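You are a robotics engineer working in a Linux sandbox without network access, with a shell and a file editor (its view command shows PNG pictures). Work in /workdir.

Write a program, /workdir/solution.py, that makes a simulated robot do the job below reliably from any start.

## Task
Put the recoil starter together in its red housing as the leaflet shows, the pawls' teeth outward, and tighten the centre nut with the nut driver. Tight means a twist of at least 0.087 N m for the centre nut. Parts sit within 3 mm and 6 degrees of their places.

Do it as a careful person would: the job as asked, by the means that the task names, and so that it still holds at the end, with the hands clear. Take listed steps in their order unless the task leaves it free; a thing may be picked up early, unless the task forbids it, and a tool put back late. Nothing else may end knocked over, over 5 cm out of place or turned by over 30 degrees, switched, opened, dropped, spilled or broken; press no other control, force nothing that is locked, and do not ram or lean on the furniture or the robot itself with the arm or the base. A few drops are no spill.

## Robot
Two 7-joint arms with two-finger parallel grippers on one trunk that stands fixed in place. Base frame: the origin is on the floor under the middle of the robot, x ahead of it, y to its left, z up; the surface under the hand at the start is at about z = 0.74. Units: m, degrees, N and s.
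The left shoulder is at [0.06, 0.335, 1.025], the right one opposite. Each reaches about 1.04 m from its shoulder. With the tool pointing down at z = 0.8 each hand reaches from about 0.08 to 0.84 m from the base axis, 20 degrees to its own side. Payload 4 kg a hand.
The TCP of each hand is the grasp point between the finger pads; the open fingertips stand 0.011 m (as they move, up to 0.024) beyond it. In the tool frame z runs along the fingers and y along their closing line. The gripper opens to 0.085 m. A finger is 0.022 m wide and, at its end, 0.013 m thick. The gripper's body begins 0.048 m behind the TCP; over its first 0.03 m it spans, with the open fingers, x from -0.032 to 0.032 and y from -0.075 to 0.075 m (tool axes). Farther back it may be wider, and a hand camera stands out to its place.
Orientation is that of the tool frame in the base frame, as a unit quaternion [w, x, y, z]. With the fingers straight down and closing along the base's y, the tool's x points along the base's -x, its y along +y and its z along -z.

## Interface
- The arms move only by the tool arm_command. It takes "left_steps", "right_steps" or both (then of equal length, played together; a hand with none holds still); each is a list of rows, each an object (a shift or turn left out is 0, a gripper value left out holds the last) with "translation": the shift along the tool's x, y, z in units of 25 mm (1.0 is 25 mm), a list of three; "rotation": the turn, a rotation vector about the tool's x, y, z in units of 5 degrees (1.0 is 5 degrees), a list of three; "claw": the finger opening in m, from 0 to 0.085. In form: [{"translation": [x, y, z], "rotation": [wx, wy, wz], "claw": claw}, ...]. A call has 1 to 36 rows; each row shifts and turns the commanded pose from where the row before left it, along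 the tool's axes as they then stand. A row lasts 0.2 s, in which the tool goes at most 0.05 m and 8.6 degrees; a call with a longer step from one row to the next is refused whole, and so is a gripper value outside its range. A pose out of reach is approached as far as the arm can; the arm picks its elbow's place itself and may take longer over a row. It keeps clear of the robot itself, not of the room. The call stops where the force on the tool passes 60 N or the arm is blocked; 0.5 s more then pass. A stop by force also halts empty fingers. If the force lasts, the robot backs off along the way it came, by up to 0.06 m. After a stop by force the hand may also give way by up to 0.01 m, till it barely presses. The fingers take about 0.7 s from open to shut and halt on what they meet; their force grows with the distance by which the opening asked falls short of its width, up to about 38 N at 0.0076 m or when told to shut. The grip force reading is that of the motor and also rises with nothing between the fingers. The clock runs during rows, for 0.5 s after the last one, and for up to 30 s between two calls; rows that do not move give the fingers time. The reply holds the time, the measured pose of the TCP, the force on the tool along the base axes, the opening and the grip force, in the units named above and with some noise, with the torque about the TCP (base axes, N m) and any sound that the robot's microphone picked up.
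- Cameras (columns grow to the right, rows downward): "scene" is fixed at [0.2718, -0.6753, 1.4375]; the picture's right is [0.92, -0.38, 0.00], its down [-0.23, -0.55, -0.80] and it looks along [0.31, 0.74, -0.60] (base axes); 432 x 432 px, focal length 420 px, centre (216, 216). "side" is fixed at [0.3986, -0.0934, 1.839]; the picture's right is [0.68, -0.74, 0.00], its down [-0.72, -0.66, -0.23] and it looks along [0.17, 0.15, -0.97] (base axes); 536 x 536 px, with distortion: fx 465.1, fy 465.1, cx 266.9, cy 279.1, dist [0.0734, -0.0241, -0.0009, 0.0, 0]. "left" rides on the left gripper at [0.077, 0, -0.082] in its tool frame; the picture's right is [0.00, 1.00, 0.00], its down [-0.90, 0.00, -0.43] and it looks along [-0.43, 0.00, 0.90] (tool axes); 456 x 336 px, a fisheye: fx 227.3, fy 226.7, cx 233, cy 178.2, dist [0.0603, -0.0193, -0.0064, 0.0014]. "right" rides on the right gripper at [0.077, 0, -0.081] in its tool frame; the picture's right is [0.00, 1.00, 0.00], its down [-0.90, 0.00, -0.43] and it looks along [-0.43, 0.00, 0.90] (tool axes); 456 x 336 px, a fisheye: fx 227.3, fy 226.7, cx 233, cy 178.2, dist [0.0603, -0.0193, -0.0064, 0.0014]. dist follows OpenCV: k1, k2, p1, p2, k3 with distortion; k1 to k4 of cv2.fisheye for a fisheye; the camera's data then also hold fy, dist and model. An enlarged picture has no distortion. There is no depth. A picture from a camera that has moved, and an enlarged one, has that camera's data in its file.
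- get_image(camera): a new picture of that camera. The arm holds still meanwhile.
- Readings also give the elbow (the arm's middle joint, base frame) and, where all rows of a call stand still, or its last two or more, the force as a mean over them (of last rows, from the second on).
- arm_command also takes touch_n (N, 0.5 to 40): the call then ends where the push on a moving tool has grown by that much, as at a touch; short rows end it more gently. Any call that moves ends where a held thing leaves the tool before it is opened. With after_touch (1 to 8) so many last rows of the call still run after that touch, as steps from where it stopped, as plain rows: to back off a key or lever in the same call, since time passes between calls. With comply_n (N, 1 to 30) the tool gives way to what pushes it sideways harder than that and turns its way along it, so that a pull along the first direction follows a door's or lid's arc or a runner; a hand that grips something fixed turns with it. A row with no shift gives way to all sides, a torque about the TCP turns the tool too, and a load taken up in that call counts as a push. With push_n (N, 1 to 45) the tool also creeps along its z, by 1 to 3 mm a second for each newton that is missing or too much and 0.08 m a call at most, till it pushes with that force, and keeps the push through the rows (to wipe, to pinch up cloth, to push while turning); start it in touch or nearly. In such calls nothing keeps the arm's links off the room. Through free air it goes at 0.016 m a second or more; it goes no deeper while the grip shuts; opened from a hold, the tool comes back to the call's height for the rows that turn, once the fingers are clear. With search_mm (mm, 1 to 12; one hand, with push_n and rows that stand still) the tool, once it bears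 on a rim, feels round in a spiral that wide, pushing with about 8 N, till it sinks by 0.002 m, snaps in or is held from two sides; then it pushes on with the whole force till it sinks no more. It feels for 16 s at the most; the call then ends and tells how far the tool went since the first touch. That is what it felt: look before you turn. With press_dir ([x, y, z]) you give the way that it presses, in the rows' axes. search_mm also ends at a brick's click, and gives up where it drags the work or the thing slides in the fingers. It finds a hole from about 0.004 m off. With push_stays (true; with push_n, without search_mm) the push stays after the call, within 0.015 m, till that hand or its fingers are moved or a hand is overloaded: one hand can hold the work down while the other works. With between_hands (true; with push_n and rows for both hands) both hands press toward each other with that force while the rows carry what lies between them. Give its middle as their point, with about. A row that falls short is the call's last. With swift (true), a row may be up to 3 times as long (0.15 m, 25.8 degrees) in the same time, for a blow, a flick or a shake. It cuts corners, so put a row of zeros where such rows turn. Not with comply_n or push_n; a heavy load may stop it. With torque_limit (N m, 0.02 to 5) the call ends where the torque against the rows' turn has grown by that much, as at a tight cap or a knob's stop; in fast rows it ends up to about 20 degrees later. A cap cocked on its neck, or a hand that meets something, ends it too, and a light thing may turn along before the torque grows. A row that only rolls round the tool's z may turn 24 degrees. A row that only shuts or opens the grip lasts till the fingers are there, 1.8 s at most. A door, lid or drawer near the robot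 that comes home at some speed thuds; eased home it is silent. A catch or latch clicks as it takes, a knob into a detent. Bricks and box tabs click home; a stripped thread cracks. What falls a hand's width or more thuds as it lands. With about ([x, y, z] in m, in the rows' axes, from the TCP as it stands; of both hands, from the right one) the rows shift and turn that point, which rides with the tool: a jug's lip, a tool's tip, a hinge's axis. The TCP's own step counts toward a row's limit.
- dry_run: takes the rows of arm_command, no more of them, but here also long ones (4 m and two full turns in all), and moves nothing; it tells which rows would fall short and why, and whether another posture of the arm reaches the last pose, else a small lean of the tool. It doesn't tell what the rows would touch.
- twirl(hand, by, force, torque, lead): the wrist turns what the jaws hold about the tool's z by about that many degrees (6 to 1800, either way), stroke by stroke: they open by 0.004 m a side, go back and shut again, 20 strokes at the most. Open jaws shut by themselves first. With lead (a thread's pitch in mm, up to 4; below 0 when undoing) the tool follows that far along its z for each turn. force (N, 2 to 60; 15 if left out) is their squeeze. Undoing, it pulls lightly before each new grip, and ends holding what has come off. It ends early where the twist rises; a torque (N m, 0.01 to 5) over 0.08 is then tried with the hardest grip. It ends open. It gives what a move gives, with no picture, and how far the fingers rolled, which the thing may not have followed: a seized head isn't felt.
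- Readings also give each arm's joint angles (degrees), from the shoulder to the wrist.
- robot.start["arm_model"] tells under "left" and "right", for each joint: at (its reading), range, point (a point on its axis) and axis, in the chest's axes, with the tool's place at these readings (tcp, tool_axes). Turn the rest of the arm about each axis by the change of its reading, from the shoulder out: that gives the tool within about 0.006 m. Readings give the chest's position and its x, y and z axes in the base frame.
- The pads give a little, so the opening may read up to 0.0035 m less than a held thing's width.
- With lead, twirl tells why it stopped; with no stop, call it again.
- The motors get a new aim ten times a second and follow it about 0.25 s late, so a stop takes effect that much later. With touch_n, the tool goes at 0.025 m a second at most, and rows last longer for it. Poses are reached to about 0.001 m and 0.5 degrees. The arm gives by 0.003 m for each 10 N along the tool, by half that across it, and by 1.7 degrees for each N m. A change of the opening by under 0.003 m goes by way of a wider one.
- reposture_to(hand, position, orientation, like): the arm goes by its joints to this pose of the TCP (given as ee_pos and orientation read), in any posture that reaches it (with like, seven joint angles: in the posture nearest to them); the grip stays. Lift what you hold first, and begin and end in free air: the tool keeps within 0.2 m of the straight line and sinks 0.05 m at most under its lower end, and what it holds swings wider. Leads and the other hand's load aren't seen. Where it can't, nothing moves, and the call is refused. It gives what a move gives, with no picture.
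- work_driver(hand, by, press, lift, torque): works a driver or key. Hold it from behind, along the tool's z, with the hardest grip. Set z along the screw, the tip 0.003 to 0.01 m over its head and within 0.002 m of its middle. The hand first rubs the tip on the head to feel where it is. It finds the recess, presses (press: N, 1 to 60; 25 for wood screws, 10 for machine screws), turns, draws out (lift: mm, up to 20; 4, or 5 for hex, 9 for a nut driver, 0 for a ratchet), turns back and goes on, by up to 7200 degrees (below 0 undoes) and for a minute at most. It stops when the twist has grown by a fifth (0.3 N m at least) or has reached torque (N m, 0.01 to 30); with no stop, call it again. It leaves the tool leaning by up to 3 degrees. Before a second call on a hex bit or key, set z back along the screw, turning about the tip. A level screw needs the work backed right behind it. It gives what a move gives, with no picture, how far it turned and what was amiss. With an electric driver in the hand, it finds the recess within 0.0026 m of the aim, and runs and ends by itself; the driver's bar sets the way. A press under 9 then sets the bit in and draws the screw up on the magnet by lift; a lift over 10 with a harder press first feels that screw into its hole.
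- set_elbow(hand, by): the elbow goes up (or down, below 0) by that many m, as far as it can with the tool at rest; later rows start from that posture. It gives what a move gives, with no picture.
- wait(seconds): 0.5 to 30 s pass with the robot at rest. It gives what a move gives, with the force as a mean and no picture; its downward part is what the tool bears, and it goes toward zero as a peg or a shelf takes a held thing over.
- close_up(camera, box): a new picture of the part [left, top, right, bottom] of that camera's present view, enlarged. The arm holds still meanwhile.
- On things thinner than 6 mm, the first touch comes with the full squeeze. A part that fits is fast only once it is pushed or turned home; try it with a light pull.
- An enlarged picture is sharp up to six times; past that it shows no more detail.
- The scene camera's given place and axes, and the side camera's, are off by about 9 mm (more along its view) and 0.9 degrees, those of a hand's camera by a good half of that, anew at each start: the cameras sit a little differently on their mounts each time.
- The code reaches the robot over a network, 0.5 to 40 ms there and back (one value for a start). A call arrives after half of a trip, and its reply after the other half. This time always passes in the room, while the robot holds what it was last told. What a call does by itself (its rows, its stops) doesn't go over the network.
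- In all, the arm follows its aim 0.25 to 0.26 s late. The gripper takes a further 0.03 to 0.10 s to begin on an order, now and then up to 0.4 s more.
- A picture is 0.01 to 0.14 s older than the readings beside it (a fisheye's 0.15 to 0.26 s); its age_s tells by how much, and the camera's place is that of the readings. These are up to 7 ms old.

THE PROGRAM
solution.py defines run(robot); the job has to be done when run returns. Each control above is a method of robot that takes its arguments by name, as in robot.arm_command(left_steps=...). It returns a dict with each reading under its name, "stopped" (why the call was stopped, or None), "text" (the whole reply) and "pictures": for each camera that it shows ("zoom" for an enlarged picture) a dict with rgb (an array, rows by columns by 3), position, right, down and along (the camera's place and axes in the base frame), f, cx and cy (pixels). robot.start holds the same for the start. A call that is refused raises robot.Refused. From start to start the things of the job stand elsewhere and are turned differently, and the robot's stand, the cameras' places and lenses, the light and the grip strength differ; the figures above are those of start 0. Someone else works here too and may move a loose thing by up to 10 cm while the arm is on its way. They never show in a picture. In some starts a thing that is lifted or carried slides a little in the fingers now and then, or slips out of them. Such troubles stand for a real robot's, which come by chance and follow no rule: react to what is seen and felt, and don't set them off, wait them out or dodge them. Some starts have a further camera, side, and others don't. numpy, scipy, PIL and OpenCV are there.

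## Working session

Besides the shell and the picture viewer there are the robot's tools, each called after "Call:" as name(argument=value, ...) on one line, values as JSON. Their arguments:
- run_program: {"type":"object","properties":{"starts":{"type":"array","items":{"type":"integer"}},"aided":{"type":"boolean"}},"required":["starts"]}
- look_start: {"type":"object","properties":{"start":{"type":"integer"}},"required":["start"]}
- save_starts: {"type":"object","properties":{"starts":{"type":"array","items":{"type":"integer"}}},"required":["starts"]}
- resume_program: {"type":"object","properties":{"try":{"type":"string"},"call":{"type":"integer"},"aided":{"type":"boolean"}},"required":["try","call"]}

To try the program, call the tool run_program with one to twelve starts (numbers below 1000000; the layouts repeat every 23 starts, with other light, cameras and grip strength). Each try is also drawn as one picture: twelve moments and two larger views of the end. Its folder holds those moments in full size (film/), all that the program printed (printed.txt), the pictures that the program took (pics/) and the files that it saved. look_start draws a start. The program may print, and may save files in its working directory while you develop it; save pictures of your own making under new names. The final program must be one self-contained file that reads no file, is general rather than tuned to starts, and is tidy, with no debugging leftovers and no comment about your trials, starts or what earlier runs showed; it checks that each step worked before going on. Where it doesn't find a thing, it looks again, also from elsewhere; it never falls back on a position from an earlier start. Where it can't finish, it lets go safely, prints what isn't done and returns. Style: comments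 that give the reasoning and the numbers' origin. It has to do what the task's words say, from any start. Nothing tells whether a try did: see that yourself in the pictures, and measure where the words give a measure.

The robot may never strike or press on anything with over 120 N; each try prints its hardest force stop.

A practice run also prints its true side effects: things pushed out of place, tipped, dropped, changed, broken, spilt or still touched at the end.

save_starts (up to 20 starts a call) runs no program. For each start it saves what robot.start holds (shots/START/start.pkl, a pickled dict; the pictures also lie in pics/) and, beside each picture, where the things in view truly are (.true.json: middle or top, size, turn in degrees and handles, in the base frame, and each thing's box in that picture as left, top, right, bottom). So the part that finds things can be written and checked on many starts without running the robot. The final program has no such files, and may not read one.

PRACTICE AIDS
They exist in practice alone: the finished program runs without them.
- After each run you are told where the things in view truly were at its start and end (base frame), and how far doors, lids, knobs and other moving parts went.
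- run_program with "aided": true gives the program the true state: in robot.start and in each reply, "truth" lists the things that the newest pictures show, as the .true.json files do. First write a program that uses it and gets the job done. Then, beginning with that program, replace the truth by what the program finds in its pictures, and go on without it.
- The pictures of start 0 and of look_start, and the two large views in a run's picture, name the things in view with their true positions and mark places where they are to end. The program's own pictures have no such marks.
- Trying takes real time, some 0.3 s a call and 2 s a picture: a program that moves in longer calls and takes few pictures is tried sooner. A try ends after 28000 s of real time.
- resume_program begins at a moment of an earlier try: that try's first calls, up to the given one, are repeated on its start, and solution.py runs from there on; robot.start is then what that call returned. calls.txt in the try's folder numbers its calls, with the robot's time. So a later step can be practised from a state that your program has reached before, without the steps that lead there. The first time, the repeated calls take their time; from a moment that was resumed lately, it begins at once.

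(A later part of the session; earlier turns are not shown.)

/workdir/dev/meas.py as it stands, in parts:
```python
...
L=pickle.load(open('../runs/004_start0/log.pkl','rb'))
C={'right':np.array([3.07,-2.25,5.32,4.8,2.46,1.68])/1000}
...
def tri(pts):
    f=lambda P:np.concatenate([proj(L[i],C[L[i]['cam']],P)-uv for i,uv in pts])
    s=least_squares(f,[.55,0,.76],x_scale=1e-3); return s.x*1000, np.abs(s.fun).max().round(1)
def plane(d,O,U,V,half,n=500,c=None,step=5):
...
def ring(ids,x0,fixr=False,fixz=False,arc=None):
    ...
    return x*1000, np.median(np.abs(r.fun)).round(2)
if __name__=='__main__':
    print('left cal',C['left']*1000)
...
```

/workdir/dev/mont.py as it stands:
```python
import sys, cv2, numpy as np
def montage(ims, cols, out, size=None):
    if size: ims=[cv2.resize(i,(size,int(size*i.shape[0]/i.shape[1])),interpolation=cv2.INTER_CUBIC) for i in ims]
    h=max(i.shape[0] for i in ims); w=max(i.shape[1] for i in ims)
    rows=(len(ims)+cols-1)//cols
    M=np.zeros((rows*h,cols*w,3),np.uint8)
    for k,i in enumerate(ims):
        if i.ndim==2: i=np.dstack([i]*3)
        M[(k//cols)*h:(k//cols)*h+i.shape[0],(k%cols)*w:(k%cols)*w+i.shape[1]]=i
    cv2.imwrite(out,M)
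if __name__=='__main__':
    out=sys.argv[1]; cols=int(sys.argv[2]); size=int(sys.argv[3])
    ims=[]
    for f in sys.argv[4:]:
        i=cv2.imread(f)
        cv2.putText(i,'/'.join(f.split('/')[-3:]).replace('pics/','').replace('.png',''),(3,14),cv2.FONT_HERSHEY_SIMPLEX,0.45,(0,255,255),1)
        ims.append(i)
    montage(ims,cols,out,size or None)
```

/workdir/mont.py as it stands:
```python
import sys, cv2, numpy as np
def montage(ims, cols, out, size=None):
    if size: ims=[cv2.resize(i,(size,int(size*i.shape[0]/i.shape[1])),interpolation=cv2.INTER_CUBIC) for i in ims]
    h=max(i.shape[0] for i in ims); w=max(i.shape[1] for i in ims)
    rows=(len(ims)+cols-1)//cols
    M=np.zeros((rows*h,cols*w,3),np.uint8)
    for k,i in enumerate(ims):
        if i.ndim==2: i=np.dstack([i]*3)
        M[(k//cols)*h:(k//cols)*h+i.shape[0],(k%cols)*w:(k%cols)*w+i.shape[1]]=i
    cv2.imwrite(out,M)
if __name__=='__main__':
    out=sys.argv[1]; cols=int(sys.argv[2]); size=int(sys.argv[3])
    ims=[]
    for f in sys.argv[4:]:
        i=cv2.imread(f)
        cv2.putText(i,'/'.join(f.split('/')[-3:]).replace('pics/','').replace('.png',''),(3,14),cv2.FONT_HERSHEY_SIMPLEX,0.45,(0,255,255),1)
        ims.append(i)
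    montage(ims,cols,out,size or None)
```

View /workdir/v/a.png

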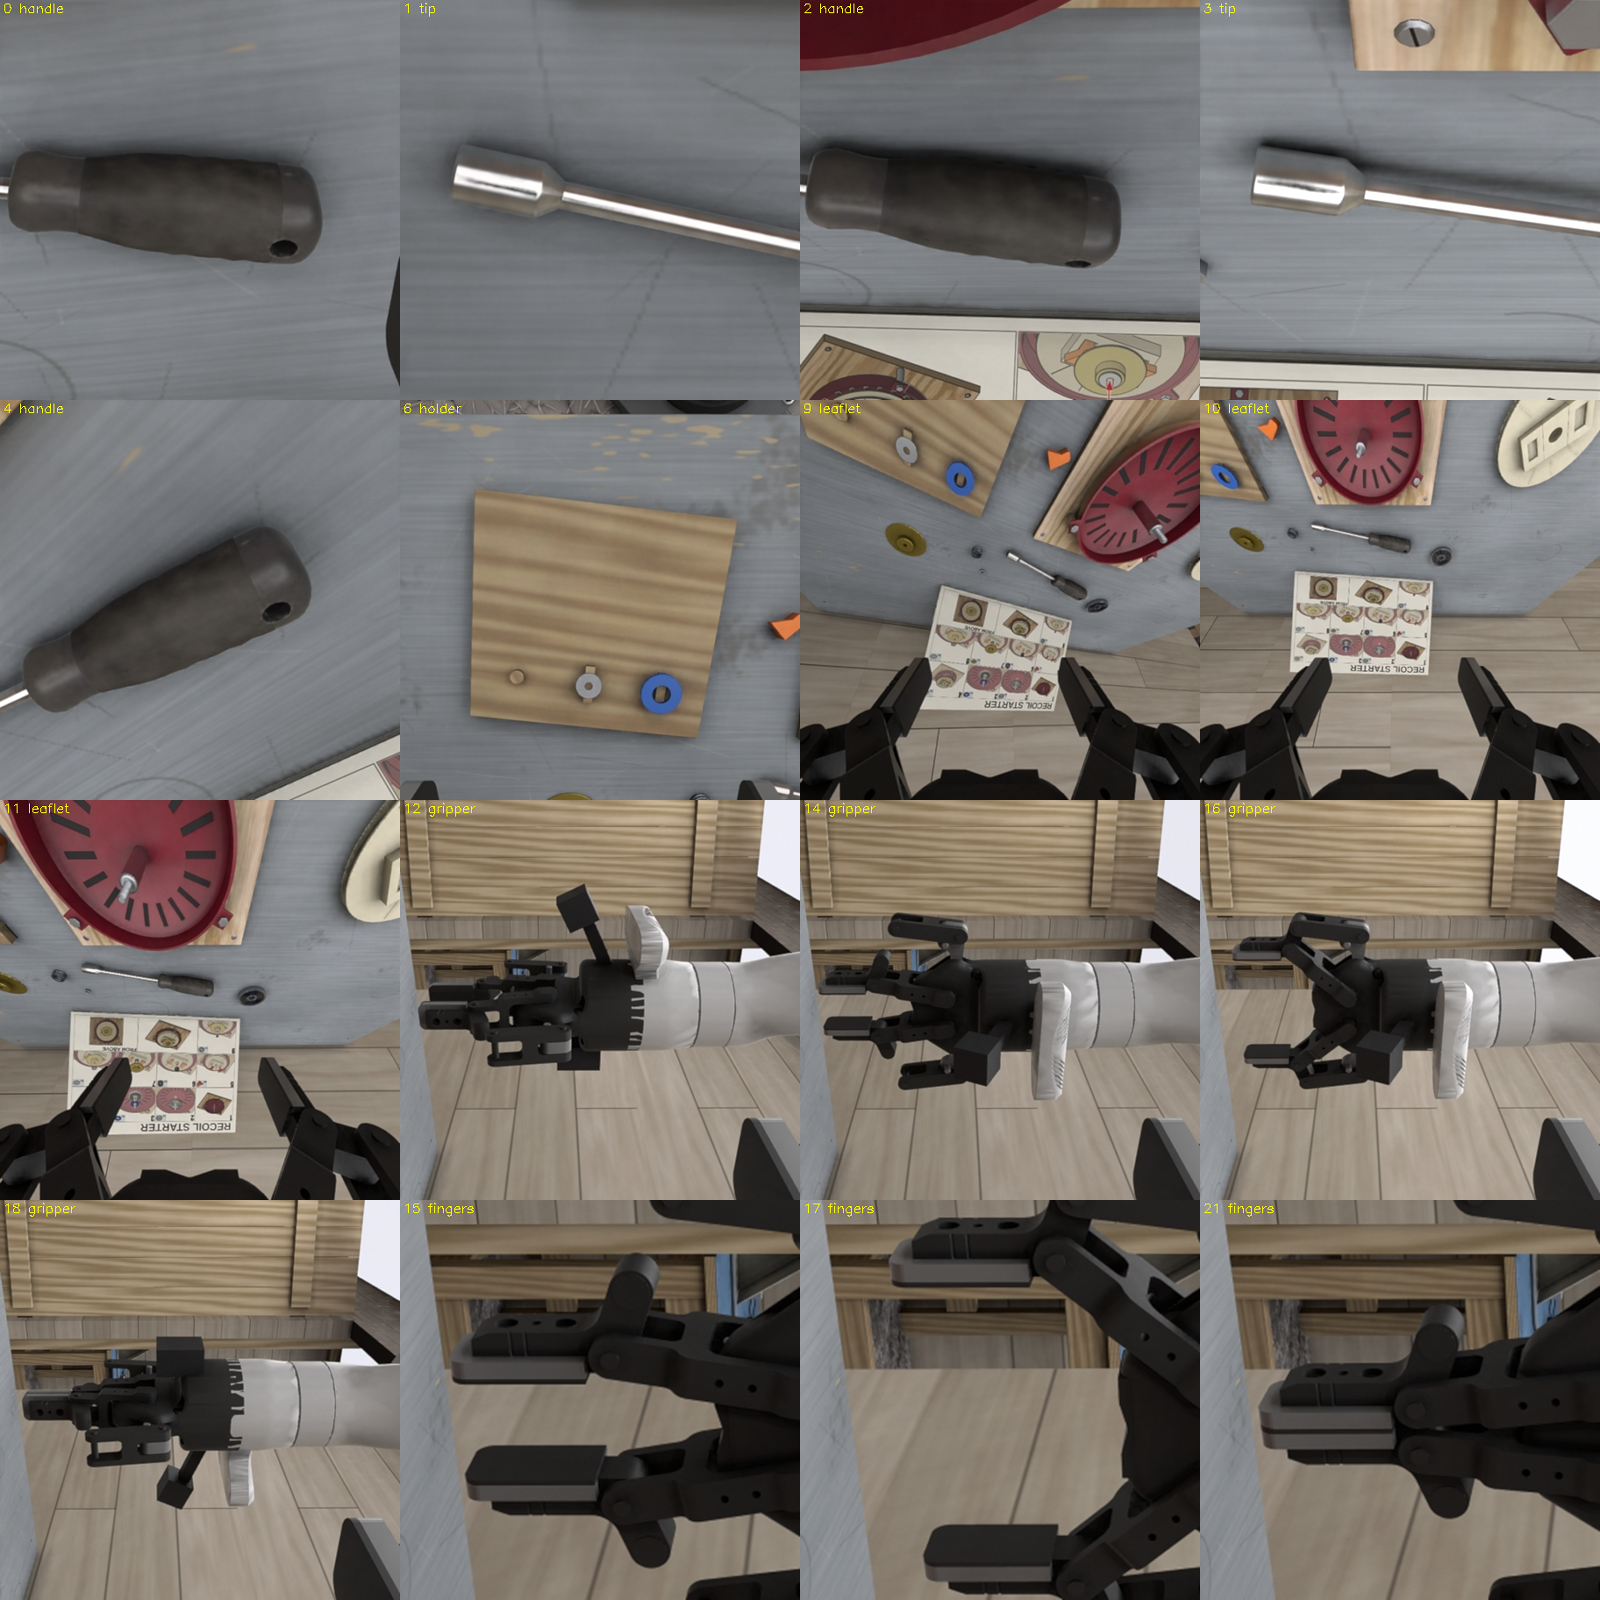

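```bash
cd /workdir/dev; cat > m3.py <<'EOF'
import meas
from meas import *
M=pickle.load(open('../runs/006_start0/log.pkl','rb'))
meas.L[:]=M
s=456/400
for name,p in dict(bl=[(9,(942-800,586-400)),(10,(1295-1200,572-400)),(11,(71,1012-800))],br=[(9,(1071-800,621-400)),(10,(1432-1200,581-400)),(11,(239,1018-800))],tr=[(9,(1054-800,709-400)),(10,(1428-1200,674-400)),(11,(236,1132-800))]).items():
    print(name,tri([(i,np.array(uv)*s) for i,uv in p]))
def rot(d): a=np.radians(d); return np.array([np.cos(a),np.sin(a),0]),np.array([-np.sin(a),np.cos(a),0])
Z=np.array([0,0,1.])
def grip(i,ax,half,dz,step,off=0):
    p,R=M[i]['left_pose']; return plane(M[i],p+R[:,2]*dz+off*np.cross(R[:,ax],R[:,2]),R[:,ax],-R[:,2],half,step=step)
ims=[grip(12,0,0.125,-0.08,10),grip(14,1,0.125,-0.08,10),grip(15,1,0.05,-0.02,5),
     plane(M[0],np.array([.726,.018,.755])-0.06*rot(-102)[0],*rot(-102),0.0625,step=5),plane(M[1],np.array([.726,.018,.748])+0.08*rot(-102)[0],*rot(-102),0.05,step=5),plane(M[6],[.55,-.25,.756],*rot(-96),0.125,step=10)]
montage(ims,3,'../v/a.png')
print(ring([6,7,8],[.5926,-.3147,.764,.006]))
EOF
python3 m3.py
```

```text
bl (array([ 844.94, -205.82,  747.37]), np.float64(0.4))
br (array([886.36, 208.46, 742.99]), np.float64(0.5))
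tr (array([1032.05,  197.27, 1001.86]), np.float64(1.2))
(array([ 594.24, -316.8 ,  754.21,    5.52]), np.float64(0.83))
```

View /workdir/v/a.png

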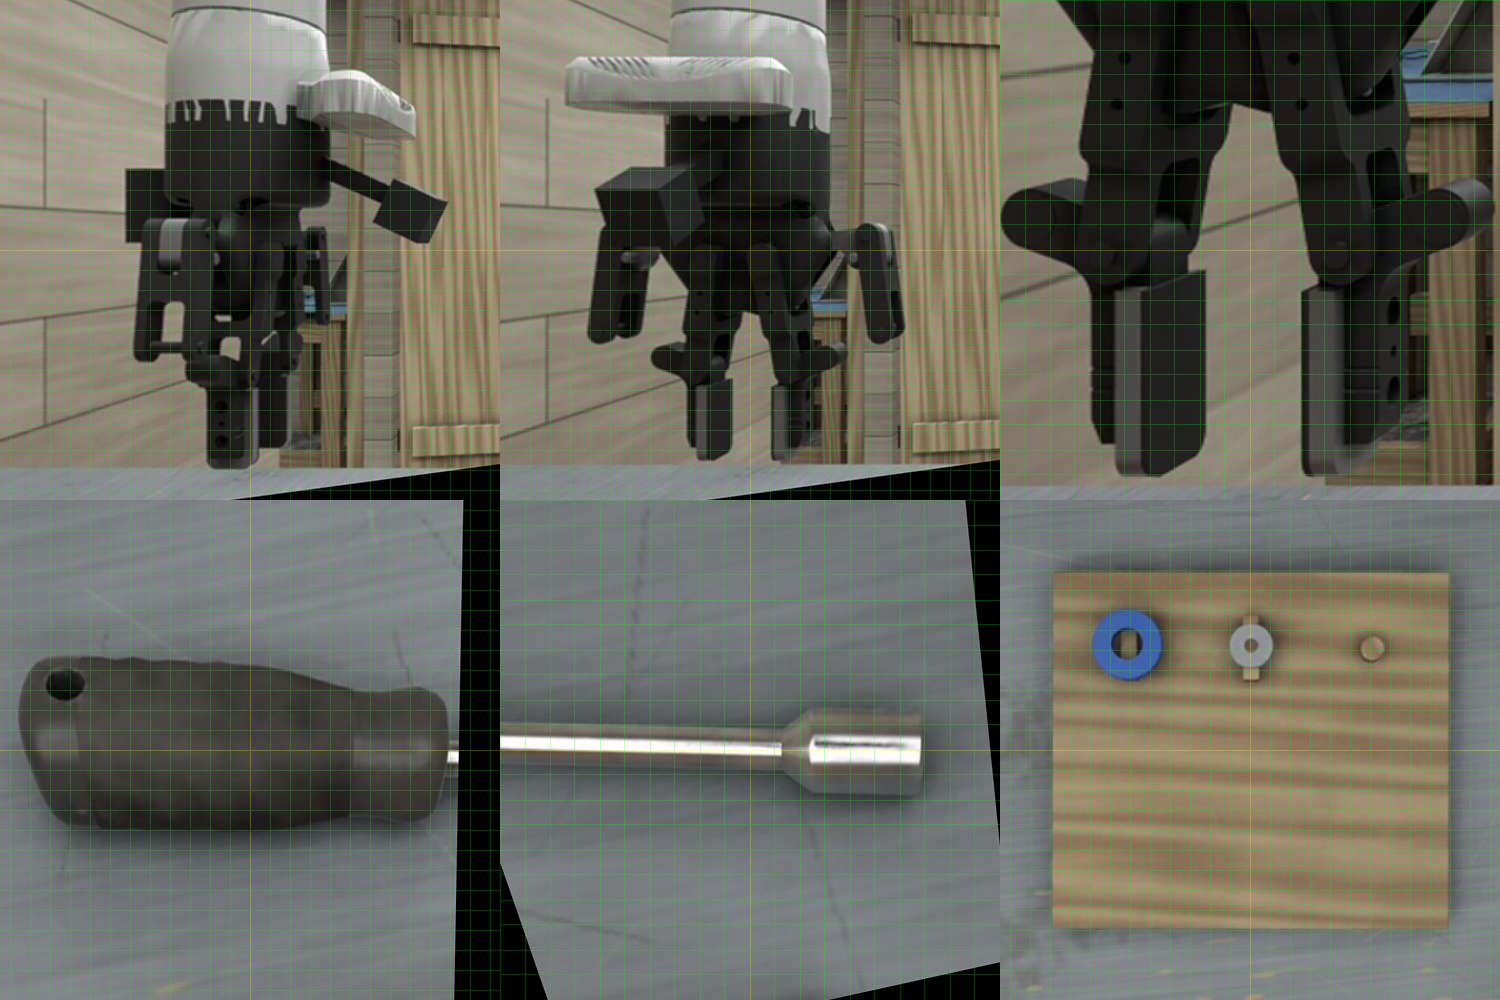

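```bash
cd /workdir; mkdir -p src
cat > src/a_head.py <<'EOF'
"""Assembles the recoil starter as its leaflet shows and tightens the centre nut.

1. Both hand cameras are calibrated on the housing's vent slots, which also places the housing.
2. The table is surveyed, and whatever lies in the housing is taken out.
3. In the leaflet's order each part is measured, stood upright if need be, picked up, measured again in
   the fingers, fitted by touch and then looked at in its seat.
4. The nut is started by hand. One hand passes the nut driver to the other, which tightens the nut, and
   the driver goes back the way it came.

Lengths are in metres and angles in degrees; poses are 4 x 4 matrices in the base frame. The sizes of the
parts and of the gripper were measured in calibrated close-ups.
"""
import itertools
import math

import cv2
import numpy as np
from scipy.optimize import least_squares
from scipy.spatial.transform import Rotation

MM = 0.001
X, Y, Z = np.eye(3)
DOWN = np.diag([-1.0, 1.0, -1.0])     # fingers down, closing along y, camera on the robot's side


class Trouble(Exception):
    """A step has failed in a way that a fresh look and another try may mend."""


class GiveUp(Exception):
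    """The job cannot be finished."""


# ---------------------------------------------------------------------------------------------- geometry

def unit(v):
    return v / (np.linalg.norm(v, axis=-1, keepdims=True) + 1e-12)


def turn(axis, degrees):
    return Rotation.from_rotvec(unit(np.asarray(axis, float)) * math.radians(degrees)).as_matrix()


def swing(a, b):
    """The shortest rotation that takes direction a to direction b."""
    axis = np.cross(a, b)
    if np.linalg.norm(axis) < 1e-9:
        axis = np.cross(a, X if abs(a[0]) < 0.9 else Y)
    return turn(axis, angle(a, b))


def angle(a, b):
    return math.degrees(math.atan2(np.linalg.norm(np.cross(a, b)), np.dot(a, b)))


def heading(v):
    return math.degrees(math.atan2(v[1], v[0]))


def wrap(degrees, period=360.0):
    return (degrees + period / 2) % period - period / 2


def rotvec(R):
    return Rotation.from_matrix(R).as_rotvec(degrees=True)


def frame(R=np.eye(3), p=(0, 0, 0)):
    T = np.eye(4)
    T[:3, :3], T[:3, 3] = R, p
    return T


def level(p, yaw=0.0):
    return frame(turn(Z, yaw), p)


def inv(T):
    return frame(T[:3, :3].T, -T[:3, :3].T @ T[:3, 3])


def apply(T, points):
    return np.asarray(points) @ T[:3, :3].T + T[:3, 3]


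def shifted(T, by):
    return frame(T[:3, :3], T[:3, 3] + by)


def turned(T, R, about):
    return frame(R @ T[:3, :3], about + R @ (T[:3, 3] - about))


def blend(A, B, s):
    R = Rotation.from_rotvec(s * rotvec(B[:3, :3] @ A[:3, :3].T), degrees=True).as_matrix()
    return frame(R @ A[:3, :3], A[:3, 3] + s * (B[:3, 3] - A[:3, 3]))


def flat_distance(a, b):
    return math.hypot(a[0] - b[0], a[1] - b[1])


EOF
cat > src/b_shapes.py <<'EOF'
# ------------------------------------------------------------------------------------------------ shapes
# Shapes are given in millimetres, with the origin under their middle and z up as assembled.

class Lathe:
    """A body of revolution about z, from (z, radius) pairs and the radius of its bore."""

    def __init__(self, profile, bore=0.0):
        self.z, self.r = np.array(profile, float).T * MM
        self.bore = bore * MM

    def distance(self, P):
        rho, z = np.hypot(P[..., 0], P[..., 1]), P[..., 2]
        d = np.maximum(rho - np.interp(z, self.z, self.r), np.maximum(self.z[0] - z, z - self.z[-1]))
        return np.maximum(d, self.bore - rho) if self.bore else d

    def outline(self, eye, spacing):
        """Points and directions of the two lines along which a ray from the eye grazes the side."""
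        n = max(2, round((self.z[-1] - self.z[0]) / spacing))
        z = self.z[0] + (np.arange(n) + 0.5) / n * (self.z[-1] - self.z[0])
        r = np.interp(z, self.z, self.r)
        slope = (np.interp(z + 0.1 * MM, self.z, self.r) - r) / (0.1 * MM)
        cosine = (r + slope * (eye[2] - z)) / (math.hypot(eye[0], eye[1]) + 1e-9)
        z, r, slope, cosine = (np.tile(v[np.abs(cosine) < 0.95], 2) for v in (z, r, slope, cosine))
        a = math.atan2(eye[1], eye[0]) + np.arccos(cosine) * np.repeat([1, -1], len(z) // 2)
        return (np.c_[r * np.cos(a), r * np.sin(a), z],
                unit(np.c_[slope * np.cos(a), slope * np.sin(a), np.ones(len(z))]))

    def skin(self):
        heights = np.linspace(self.z[0], self.z[-1], 2 + int((self.z[-1] - self.z[0]) / (4 * MM)))
        rings = [(np.interp(z, self.z, self.r), z) for z in heights]
        if self.bore:
            rings.append((self.bore, self.z[-1]))
        return np.vstack([sample(ring(r / MM, z / MM), 3 * MM)[0] for r, z in rings])


class Prism:
    """An upright prism on a convex polygon whose corners run anticlockwise."""

    def __init__(self, polygon, bottom, top):
        self.polygon, self.bottom, self.top = np.array(polygon, float), bottom, top
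        side = np.roll(self.polygon, -1, 0) - self.polygon
        self.normals = unit(np.c_[side[:, 1], -side[:, 0]])
        self.offsets = (self.normals * self.polygon).sum(1) * MM

    def distance(self, P):
        side = (P[..., :2] @ self.normals.T - self.offsets).max(-1)
        return np.maximum(side, np.maximum(self.bottom * MM - P[..., 2], P[..., 2] - self.top * MM))

    def edges(self):
        return ([loop(self.polygon, self.bottom), loop(self.polygon, self.top)]
                + [[(x, y, self.bottom), (x, y, self.top)] for x, y in self.polygon])

    def corners(self):
        return np.vstack([loop(self.polygon, self.bottom)[1:], loop(self.polygon, self.top)[1:]]) * MM

    def skin(self):
        return np.vstack([self.corners()] + [sample(edge, 3 * MM)[0] for edge in self.edges()])


def rectangle(length, width, x=0.0, y=0.0, yaw=0.0):
    corners = np.array([(-1, -1), (1, -1), (1, 1), (-1, 1)]) * (length / 2, width / 2) + (x, y)
    return corners @ turn(Z, yaw)[:2, :2].T


def regular(radius, sides):
    a = np.arange(sides) * 2 * math.pi / sides
    return radius * np.c_[np.cos(a), np.sin(a)]


def loop(polygon, z):
    return np.array([(x, y, z) for x, y in [*polygon, polygon[0]]], float)


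def ring(radius, z):
    return loop(regular(radius, 72), z)


def sample(line, spacing):
    """Evenly spaced points on a polyline, and its direction at each."""
    line = np.array(line, float) * MM
    step = np.diff(line, axis=0)
    ends = np.r_[0, np.cumsum(np.linalg.norm(step, axis=1))]
    n = max(round(ends[-1] / spacing), 12 if len(line) > 12 else 1)
    s = (np.arange(n) + 0.5) / n * ends[-1]
    i = np.searchsorted(ends, s) - 1
    return line[i] + unit(step[i]) * (s - ends[i])[:, None], unit(step[i])


class Shape:
    """A rigid body: solids for hiding and collisions, and the edges that show in a picture."""

    def __init__(self, name, solids, edges, spacing):
        self.name, self.solids, self.spacing = name, solids, spacing * MM
        self.points, self.directions = map(np.vstack, zip(*(sample(e, self.spacing) for e in edges)))
        self.skin = np.vstack([solid.skin() for solid in solids])
        self.middle = (self.skin.min(0) + self.skin.max(0)) / 2
        self.radius = np.linalg.norm(self.skin - self.middle, axis=1).max()
        self.height = self.skin[:, 2].max()

    def distance(self, P):
        """Roughly the distance of points from the body, negative inside it."""
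        return np.min([solid.distance(P) for solid in self.solids], axis=0)

    def hides(self, P, eye, steps):
        """Whether the body stands between points and the eye, all in its own frame."""
        path = P[:, None] + unit(eye - P)[:, None] * steps[:, None]
        return (self.distance(path) < -0.1 * MM).any(1)

    def seen(self, T, eye, blockers=()):
        """The edge points and their directions that an eye sees with the body at T."""
        own_eye = apply(inv(T), eye)
        parts = [(self.points, self.directions)]
        parts += [s.outline(own_eye, self.spacing) for s in self.solids if isinstance(s, Lathe)]
        P, D = map(np.vstack, zip(*parts))
        keep = ~self.hides(P, own_eye, np.geomspace(0.4 * MM, 2 * self.radius, 14))
        P, D = apply(T, P[keep]), D[keep] @ T[:3, :3].T
        for shape, pose in blockers:
            keep = ~shape.hides(apply(inv(pose), P), apply(inv(pose), eye), np.arange(2, 90, 2) * MM)
            P, D = P[keep], D[keep]
        return P, D

    def centre(self, T):
        return apply(T, self.middle)

    def lowest(self, T):
        return apply(T, self.skin)[:, 2].min()

    def resting(self, R, point, floor):
        """The pose with rotation R that has its middle over a point and stands on a floor."""
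        T = frame(R, np.asarray(point) - R @ self.middle)
        return shifted(T, Z * (floor - self.lowest(T)))


def tube(name, radius, bore, height, spacing, rings=()):
    circles = [(radius, 0), (radius, height), (bore, 0), (bore, height), *rings]
    return Shape(name, [Lathe([(0, radius), (height, radius)], bore)], [ring(*c) for c in circles], spacing)


CASSETTE = tube('spring cassette', 29, 7.7, 12, 3, rings=[(27, 12), (10, 12)])
BLUE_WASHER = tube('blue washer', 17, 7.7, 5, 2)
STEEL_WASHER = tube('steel washer', 11, 3.3, 2, 1.5)
SPRING = tube('friction spring', 10.3, 8, 12, 1.5)
PLATE = Shape('guide plate', [Lathe([(0, 34), (2, 34)], 3.4), Lathe([(2, 14), (12, 14)], 3.4)],
              [ring(34, 0), ring(34, 2), ring(14, 2), ring(14, 12), ring(3.4, 12)], 3)

NUT_BODY = Prism(regular(5.7, 6), 0, 4.8)       # M6: 10 mm across the flats, corners on x
NUT = Shape('centre nut', [NUT_BODY], NUT_BODY.edges() + [ring(3.1, 0), ring(3.1, 4.8)], 0.9)

POCKET_X, POCKET_FLOOR = 26.5, 22               # the pockets lie on the reel's x axis
REEL_BLOCK = Prism(rectangle(79, 47), 18, 30)
REEL = Shape('rope reel', [Lathe([(0, 69.5), (18, 69.5)], 7.6), REEL_BLOCK],
             [ring(69.5, 0), ring(69.5, 18), ring(7.6, 30), *REEL_BLOCK.edges(),
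              loop(rectangle(11.2, 25, POCKET_X), 30), loop(rectangle(11.2, 25, -POCKET_X), 30)], 3)

# The pawl is a bar along y, rounded at -y. Its tooth points along x and is flush with the bar's top.
PAWL_BAR = Prism([(5, 12), (-5, 12), (-5, -9), (-4.1, -11.1), (-2, -12), (2, -12), (4.1, -11.1), (5, -9)], 0, 15)
PAWL_TOOTH = Prism([(4, 12), (4, -2.4), (5, -2.4), (15, 12)], 8, 15)
PAWL = Shape('pawl', [PAWL_BAR, PAWL_TOOTH],
             [loop(PAWL_BAR.polygon, 0), loop([*PAWL_BAR.polygon[1:], (5, -2.4), (15, 12)], 15),
              [(5, 12, 0), (5, 12, 8), (15, 12, 8), (5, -2.4, 8)], [(15, 12, 8), (15, 12, 15)],
              [(-5, 12, 0), (-5, 12, 15)]], 1.5)

# The driver's origin is the mouth of its socket; z runs to the end of the handle.
DRIVER = Shape('nut driver', [Lathe([(0, 7.6), (22, 7.6), (27.5, 3.8), (125, 3.8)]),
                              Lathe([(125, 9), (127, 13), (132, 14.5), (146, 14), (160, 16.3), (175, 17.7),
                                     (215, 17.7), (222, 17), (227, 14), (230, 8)])],
               [ring(7.6, 0)], 2.5)

# Heights on the housing count from the table top, and one ear points along -x.
FLOOR, POST_TOP, STUD_TOP = 15, 72, 96
SLOT_RADIUS, SLOT_HEIGHT = 56 * MM, 15.3 * MM   # 18 dark slots, the first at 10 degrees
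BOARD = Prism(rectangle(199, 229), 0, 12)
EARS = [Prism(rectangle(17, 18, 90, 0, a), 12, 42) for a in (60, 180, 300)]
HOUSING = Shape('housing', [BOARD, *EARS, Lathe([(12, 82), (FLOOR, 82)]), Lathe([(FLOOR, 82), (42, 82)], 79.5),
                            Lathe([(FLOOR, 7), (70, 7), (POST_TOP, 5.4)]), Lathe([(POST_TOP, 3), (STUD_TOP, 3)])],
                [loop(BOARD.polygon, 12)] + [loop(ear.polygon, 42) for ear in EARS], 4)

# The holder is a board with two ribs along y, on which the washers lie, and a peg.
HOLDER_BOARD = Prism(rectangle(200, 180), 0, 16)
HOLDER_RIBS = [Prism(rectangle(8, 36, -60, 50), 16, 24), Prism(rectangle(8, 36, 0, 50), 16, 24),
               Prism(regular(6, 8) + (60, 50), 16, 24)]
HOLDER = Shape('holder', [HOLDER_BOARD, *HOLDER_RIBS], [loop(HOLDER_BOARD.polygon, 16)], 6)

# The leaflet is an A3 sheet that rises along x from its lower edge, which is the y axis.
LEAFLET_SLOPE = 60
LEAFLET_SHEET = Prism(rectangle(297, 420, 148.5), -150, 0)
LEAFLET = Shape('leaflet', [LEAFLET_SHEET], [loop(LEAFLET_SHEET.polygon, 0)], 10)


def tip_length(opening):
    """How far the fingertips stand beyond the TCP; they swing on an arc as they open."""
    return float(np.interp(opening, [0, 0.022, 0.034, 0.045, 0.058, 0.07, 0.085],
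                           [0.0241, 0.024, 0.023, 0.0217, 0.0191, 0.0161, 0.0108]))


def gripper_boxes(opening):
    """The gripper as boxes in the tool frame: rows of x0, x1, y0, y1, z0, z1."""
    y, tip = opening / 2 / MM, tip_length(opening) / MM
    finger = [(-11, 11, y, y + 7.5, tip - 5, tip), (-11, 11, y, y + 13.5, tip - 42, tip - 5),
              (-19, 19, y, y + 33, tip - 62, tip - 42), (-20, 20, y, 76, -95, tip - 58)]
    mirrored = [(x0, x1, -y1, -y0, z0, z1) for x0, x1, y0, y1, z0, z1 in finger]
    body = [(-32, 32, -45, 45, -100, -48), (-46, 46, -46, 46, -330, -100), (-63, -38, -18, 18, -122, -83),
            (40, 100, -17, 17, -125, -81), (40, 82, -52, 52, -172, -140)]
    return np.array(finger + mirrored + body) * MM


class Fingers:
    """The two fingers at some opening, as something that hides edges from the hand's camera."""

    def __init__(self, opening):
        self.boxes = gripper_boxes(opening)[[0, 1, 2, 4, 5, 6]] + np.tile([-0.7 * MM, 0.7 * MM], 3)

    def distance(self, P):
        return box_distance(P, self.boxes)

    hides = Shape.hides


def box_distance(P, boxes):
    beyond = np.maximum(boxes[:, 0::2] - P[..., None, :], P[..., None, :] - boxes[:, 1::2])
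    return (np.linalg.norm(np.maximum(beyond, 0), axis=-1) + np.minimum(beyond.max(-1), 0)).min(-1)


EOF
cat > src/c_view.py <<'EOF'
# ------------------------------------------------------------------------------------------------ vision

class View:
    """A picture with its lens and the camera's pose (x right, y down, z along the view)."""

    def __init__(self, picture, pose, blockers=()):
        self.rgb = np.asarray(picture['rgb'])[..., :3]
        self.focal = np.array([picture['f'], picture.get('fy', picture['f'])], float)
        self.principal = np.array([picture['cx'], picture['cy']], float)
        self.fisheye = picture['dist'] if picture.get('model') == 'fisheye' else None
        self.pose, self.eye, self.blockers = pose, pose[:3, 3], list(blockers)
        self.fields = {}

    def _bend(self, theta):
        return theta * (1 + sum(k * theta ** (2 * i + 2) for i, k in enumerate(self.fisheye)))

    def project(self, P):
        v = (np.asarray(P) - self.eye) @ self.pose[:3, :3]
        if self.fisheye is None:
            return self.principal + self.focal * v[..., :2] / np.maximum(v[..., 2:], 1e-3)
        rho = np.linalg.norm(v[..., :2], axis=-1, keepdims=True) + 1e-12
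        return self.principal + self.focal * v[..., :2] / rho * self._bend(np.arctan2(rho, v[..., 2:]))

    def ray(self, uv):
        v = (np.asarray(uv, float) - self.principal) / self.focal
        if self.fisheye is not None:
            rho = np.linalg.norm(v, axis=-1, keepdims=True) + 1e-12
            theta = np.linspace(0, 1.4, 200)
            v = v / rho * np.tan(np.interp(rho, self._bend(theta), theta))
        return unit(np.concatenate([v, np.ones_like(v[..., :1])], -1) @ self.pose[:3, :3].T)

    def on_level(self, uv, z):
        ray = self.ray(uv)
        return self.eye + ray * (z - self.eye[2]) / np.minimum(ray[..., 2:], -0.05)

    def inside(self, uv, margin=2):
        return ((uv >= margin) & (uv < np.array(self.rgb.shape[1::-1]) - 1 - margin)).all(-1)

    def scale(self, point):
        """Pixels per metre at a point."""
        return self.focal[0] / max(np.dot(point - self.eye, self.pose[:3, 2]), 0.02)

    def plan(self, centre, half, pixel):
        """The picture as it falls on the level square round a point, and each pixel's place there."""
        g = np.arange(-half, half, pixel)
        P = np.dstack([*np.meshgrid(centre[0] + g, centre[1] + g), np.full((len(g), len(g)), centre[2])])
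        return lookup(self.rgb, self.project(P)), P

    def tones(self, blur):
        """The smoothed picture on a logarithmic scale, on which an edge's step hardly depends on the light."""
        return cv2.GaussianBlur(np.log(self.rgb.astype(np.float32) + 25), (0, 0), blur)

    def field(self, blur):
        """Edge directions as doubled-angle vectors: about 1 long on a clear edge and 0 on a plain surface."""
        blur = round(max(blur, 0.8) * 4) / 4
        if blur not in self.fields:
            tones = self.tones(0.8 * blur)
            gx, gy = (cv2.Sobel(tones, cv2.CV_32F, i, 1 - i, scale=blur / 8) for i in (1, 0))
            xx, xy, yy = (cv2.GaussianBlur((a * b).mean(2), (0, 0), 0.6 * blur)
                          for a, b in ((gx, gx), (gx, gy), (gy, gy)))
            self.fields[blur] = np.dstack([xx - yy, 2 * xy]) / (xx + yy + FAINT_EDGE ** 2)[..., None]
        return self.fields[blur]

    def edges(self, shape, T, blockers=()):
        """A shape's visible edge points, with their pixels and their normals in the picture."""
        P, D = shape.seen(T, self.eye, [*self.blockers, *blockers])
        uv = self.project(P)
        along = self.project(P + 0.1 * MM * D) - uv
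        return P, uv, unit(np.c_[along[:, 1], -along[:, 0]])


FAINT_EDGE = 0.02       # the table's brush marks and the cameras' grain stay below this step per blur radius


def lookup(image, uv):
    uv = np.asarray(uv, np.float32)
    return cv2.remap(image, uv[..., 0], uv[..., 1], cv2.INTER_LINEAR)


def doubled(normals):
    return np.c_[normals[:, 0] ** 2 - normals[:, 1] ** 2, 2 * normals[:, 0] * normals[:, 1]]


def agreement(shape, T, views, blockers=(), tolerance=0.3 * MM):
    """How well the pictures' edges follow a shape's: 0 for chance, 1 for a clear edge all along."""
    scores = []
    for view in views:
        _, uv, normals = view.edges(shape, T, blockers)
        keep = view.inside(uv)
        if keep.sum() < 8:
            scores.append(0.0)
            continue
        field = view.field(tolerance * view.scale(shape.centre(T)))
        scores.append((lookup(field, uv[None, keep])[0] * doubled(normals[keep])).sum(1).mean())
    return float(np.mean(scores))


def search(shape, poses, view, reach, tolerance, blockers=()):
    """Slides each pose's edges over the picture, up to reach to either side.

    Returns the local best matches as (score, pose), best first."""
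    centre = shape.centre(poses[0])
    scale = view.scale(centre)
    field = view.field(tolerance * scale)
    stride = max(1, int(0.8 * tolerance * scale))
    n = int(reach * scale / stride)
    pad = n * stride + int(2 * shape.radius * scale) + 2
    field = np.pad(field.transpose(2, 0, 1), ((0, 0), (pad, pad), (pad, pad)))
    maps = np.zeros((len(poses), 2 * n + 1, 2 * n + 1), np.float32)
    for T, total in zip(poses, maps):
        _, uv, normals = view.edges(shape, T, blockers)
        for (u, v), (a, b) in zip(np.round(uv).astype(int) + pad - n * stride, doubled(normals).tolist()):
            window = field[:, max(v, 0):v + 2 * n * stride + 1:stride, max(u, 0):u + 2 * n * stride + 1:stride]
            if window.shape[1:] == total.shape:
                total += a * window[0] + b * window[1]
        total /= max(len(uv), 20)
    best = maps.max(0)
    peaks = np.argwhere((best >= cv2.dilate(best, np.ones((9, 9), np.uint8))) & (best > 0.12))
    found = []
    for i, j in sorted(peaks, key=lambda peak: -best[tuple(peak)])[:6]:
        T = poses[maps[:, i, j].argmax()]
        point = shape.centre(T)
        there = view.on_level(view.project(point) + stride * np.array([j - n, i - n]), point[2])
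        found.append((float(best[i, j]), shifted(T, there - point)))
    return found


def fit(shape, T, views, slack, reach=1.5 * MM, blockers=(), axes=np.eye(3)):
    """Refines a pose until the shape's edges lie on the pictures' edges.

    slack tells how far the pose may be off along (metres) and about (degrees) each of the axes."""
    stiffness = 1 / np.r_[slack[:3], np.radians(slack[3:])] ** 2
    moved = np.zeros(6)
    tones = [view.tones(max(0.8, 0.15 * MM * view.scale(shape.centre(T)))) for view in views]
    for width in np.geomspace(reach, 0.35 * MM, 7):
        centre = shape.centre(T)
        rows, misses, weights = [], [], []
        for view, image in zip(views, tones):
            P, uv, normals = view.edges(shape, T, blockers)
            keep = view.inside(uv, 4)
            if keep.sum() < 4:
                continue
            P, uv, normals = P[keep], uv[keep], normals[keep]
            span = max(width * view.scale(centre), 1.5)
            offsets = np.arange(-round(4 * span) - 2, round(4 * span) + 3) / 2
            across = uv[:, None] + offsets[:, None] * normals[:, None]
            sideways = 1.5 * normals[:, None, ::-1] * (1, -1)
            profile = sum(lookup(image, across + k * sideways) for k in (-1, 0, 1)) / 3
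            step = np.linalg.norm(profile[:, 4:] - profile[:, :-4], axis=2)
            offsets = offsets[2:-2]
            # Of the steps along each normal, the clear and near one is taken.
            crest = (step >= np.roll(step, 1, 1)) & (step >= np.roll(step, -1, 1))
            merit = crest * step / (step + 0.15) * np.exp(-0.5 * (offsets / span) ** 2)
            pick = merit[:, 1:-1].argmax(1) + 1
            left, top, right = (step[np.arange(len(P)), pick + k] for k in (-1, 0, 1))
            found = offsets[pick] + np.clip(0.25 * (right - left) / np.maximum(2 * top - left - right, 1e-6), -.25, .25)
            slope = np.stack([((view.project(P + MM * a) - uv) * normals).sum(1) / MM for a in np.eye(3)], 1)
            size = np.linalg.norm(slope, axis=1)
            rows.append(np.c_[slope @ axes, np.cross(P - centre, slope) @ axes] / size[:, None])
            misses.append(found / size)
            weights.append(merit.any(1) * top / (top + 0.08))
        if not rows:
            break
        J, miss, weight = np.vstack(rows), np.concatenate(misses), np.concatenate(weights)
        change = np.zeros(6)
        for _ in range(4):      # an edge is taken to be good to 0.5 mm, as neighbouring points err together
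            w = weight / (1 + ((miss - J @ change) / (0.6 * width)) ** 2) / (0.5 * MM) ** 2
            change = np.linalg.solve((J.T * w) @ J + np.diag(stiffness), (J.T * w) @ miss - stiffness * moved)
        moved += change
        T = shifted(turned(T, Rotation.from_rotvec(axes @ change[3:]).as_matrix(), centre), axes @ change[:3])
    return T


def triangulate(views, pixels):
    A, b = np.zeros((3, 3)), np.zeros(3)
    for view, uv in zip(views, pixels):
        ray = view.ray(uv)
        across = np.eye(3) - np.outer(ray, ray)
        A, b = A + across, b + across @ view.eye
    return np.linalg.lstsq(A, b, rcond=None)[0]


def channels(rgb):
    return cv2.split(cv2.GaussianBlur(rgb.astype(np.float32), (0, 0), 0.8))


def is_red(rgb):
    r, g, b = channels(rgb)
    return (r - g > 0.28 * r + 4) & (b > g - 0.07 * r)


def is_orange(rgb):
    r, g, b = channels(rgb)
    return (r - g > 0.27 * r + 3) & (g - b > 0.1 * r + 2) & (r - b > 0.55 * r)


def blobs(mask):
    """The connected patches of a mask, largest first."""
    count, labels, stats, _ = cv2.connectedComponentsWithStats(mask.astype(np.uint8), connectivity=4)
    order = sorted(range(1, count), key=lambda i: -stats[i, cv2.CC_STAT_AREA])
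    return [labels == i for i in order[:40] if stats[i, cv2.CC_STAT_AREA] > 8]


def pixels(mask):
    return np.argwhere(mask)[:, ::-1].astype(float)


EOF
cat > build.py <<'EOF'
import glob, sys
extra = sys.argv[1:]
src = ''.join(open(f).read() for f in sorted(glob.glob('/workdir/src/*.py')))
open('/workdir/dev/sol.py', 'w').write(src.rstrip() + '\n')
open('/workdir/solution.py', 'w').write(src.rstrip() + '\n' + ''.join('\n\n' + open(f).read() for f in extra))
EOF
python3 build.py; cd dev; cat > m4.py <<'EOF'
import meas, pickle, time
from sol import *
from mont import montage
np.set_printoptions(suppress=True,linewidth=150,precision=2)
def mk(d):
    o,A=meas.pose(d,meas.C[d['cam']]); return View(d,frame(A,o))
L=[mk(d) for d in meas.L]; M=[mk(d) for d in pickle.load(open('../runs/006_start0/log.pkl','rb'))]
def draw(v,shape,T,blockers=(),im=None):
    im=v.rgb[...,::-1].copy() if im is None else im
    P,uv,n=v.edges(shape,T,blockers)
    for p in uv: cv2.circle(im,tuple(np.round(p*16).astype(int)),12,(0,255,0),-1,cv2.LINE_AA,4)
    return im
if __name__=='__main__':
  ims=[]
  S=[5*MM]*3+[5,5,10]
  for shape,T,V in ((PAWL,shifted(level([.548,-.09,.74],-138),-5*MM*turn(Z,-138)[:,0]),L[10:13]),(NUT,level([.7696,-.1267,.74],-126+30),L[25:28]),(SPRING,level([.722,-.149,.74]),L[22:25]),(REEL,level([.549,.326,.74],129),L[42:45]),
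     (CASSETTE,level([.785,.214,.74]),L[40:42]),(DRIVER,frame(swing(Z,unit(-turn(Z,-102)[:,0]+0.05*Z)),np.array([.726,.018,.7476])+.114*turn(Z,-102)[:,0]),M[0:6])):
    t=time.time(); T=fit(shape,T,V,S,2*MM); T=fit(shape,T,V,S); print(shape.name,T[:3,3]*1000,rotvec(T[:3,:3]),agreement(shape,T,V),time.time()-t)
    ims+=[draw(v,shape,T) for v in V[:2]]
  montage(ims,4,'../v/a.png',400)
EOF
python3 m4.py
```

```text
pawl [552.17 -86.95 740.03] [   4.03    3.65 -136.53] 0.8009438302677355 0.3692197799682617
centre nut [ 769.56 -126.83  739.14] [ -1.37  -0.95 -95.59] 0.36255172765715366 0.3179900646209717
friction spring [ 722.28 -149.09  739.83] [-0.48 -0.69 -1.03] 0.8066182960705574 0.3553316593170166
rope reel [548.86 325.64 737.94] [ -0.29   0.87 128.27] 0.5974685438712498 0.4464602470397949
spring cassette [785.86 214.28 738.8 ] [-0.28  2.22  5.76] 0.7749499979024048 0.24947786331176758
nut driver [702.72 -93.72 745.69] [-85.95  19.23   0.49] 0.7217414768942877 0.4982483386993408
```

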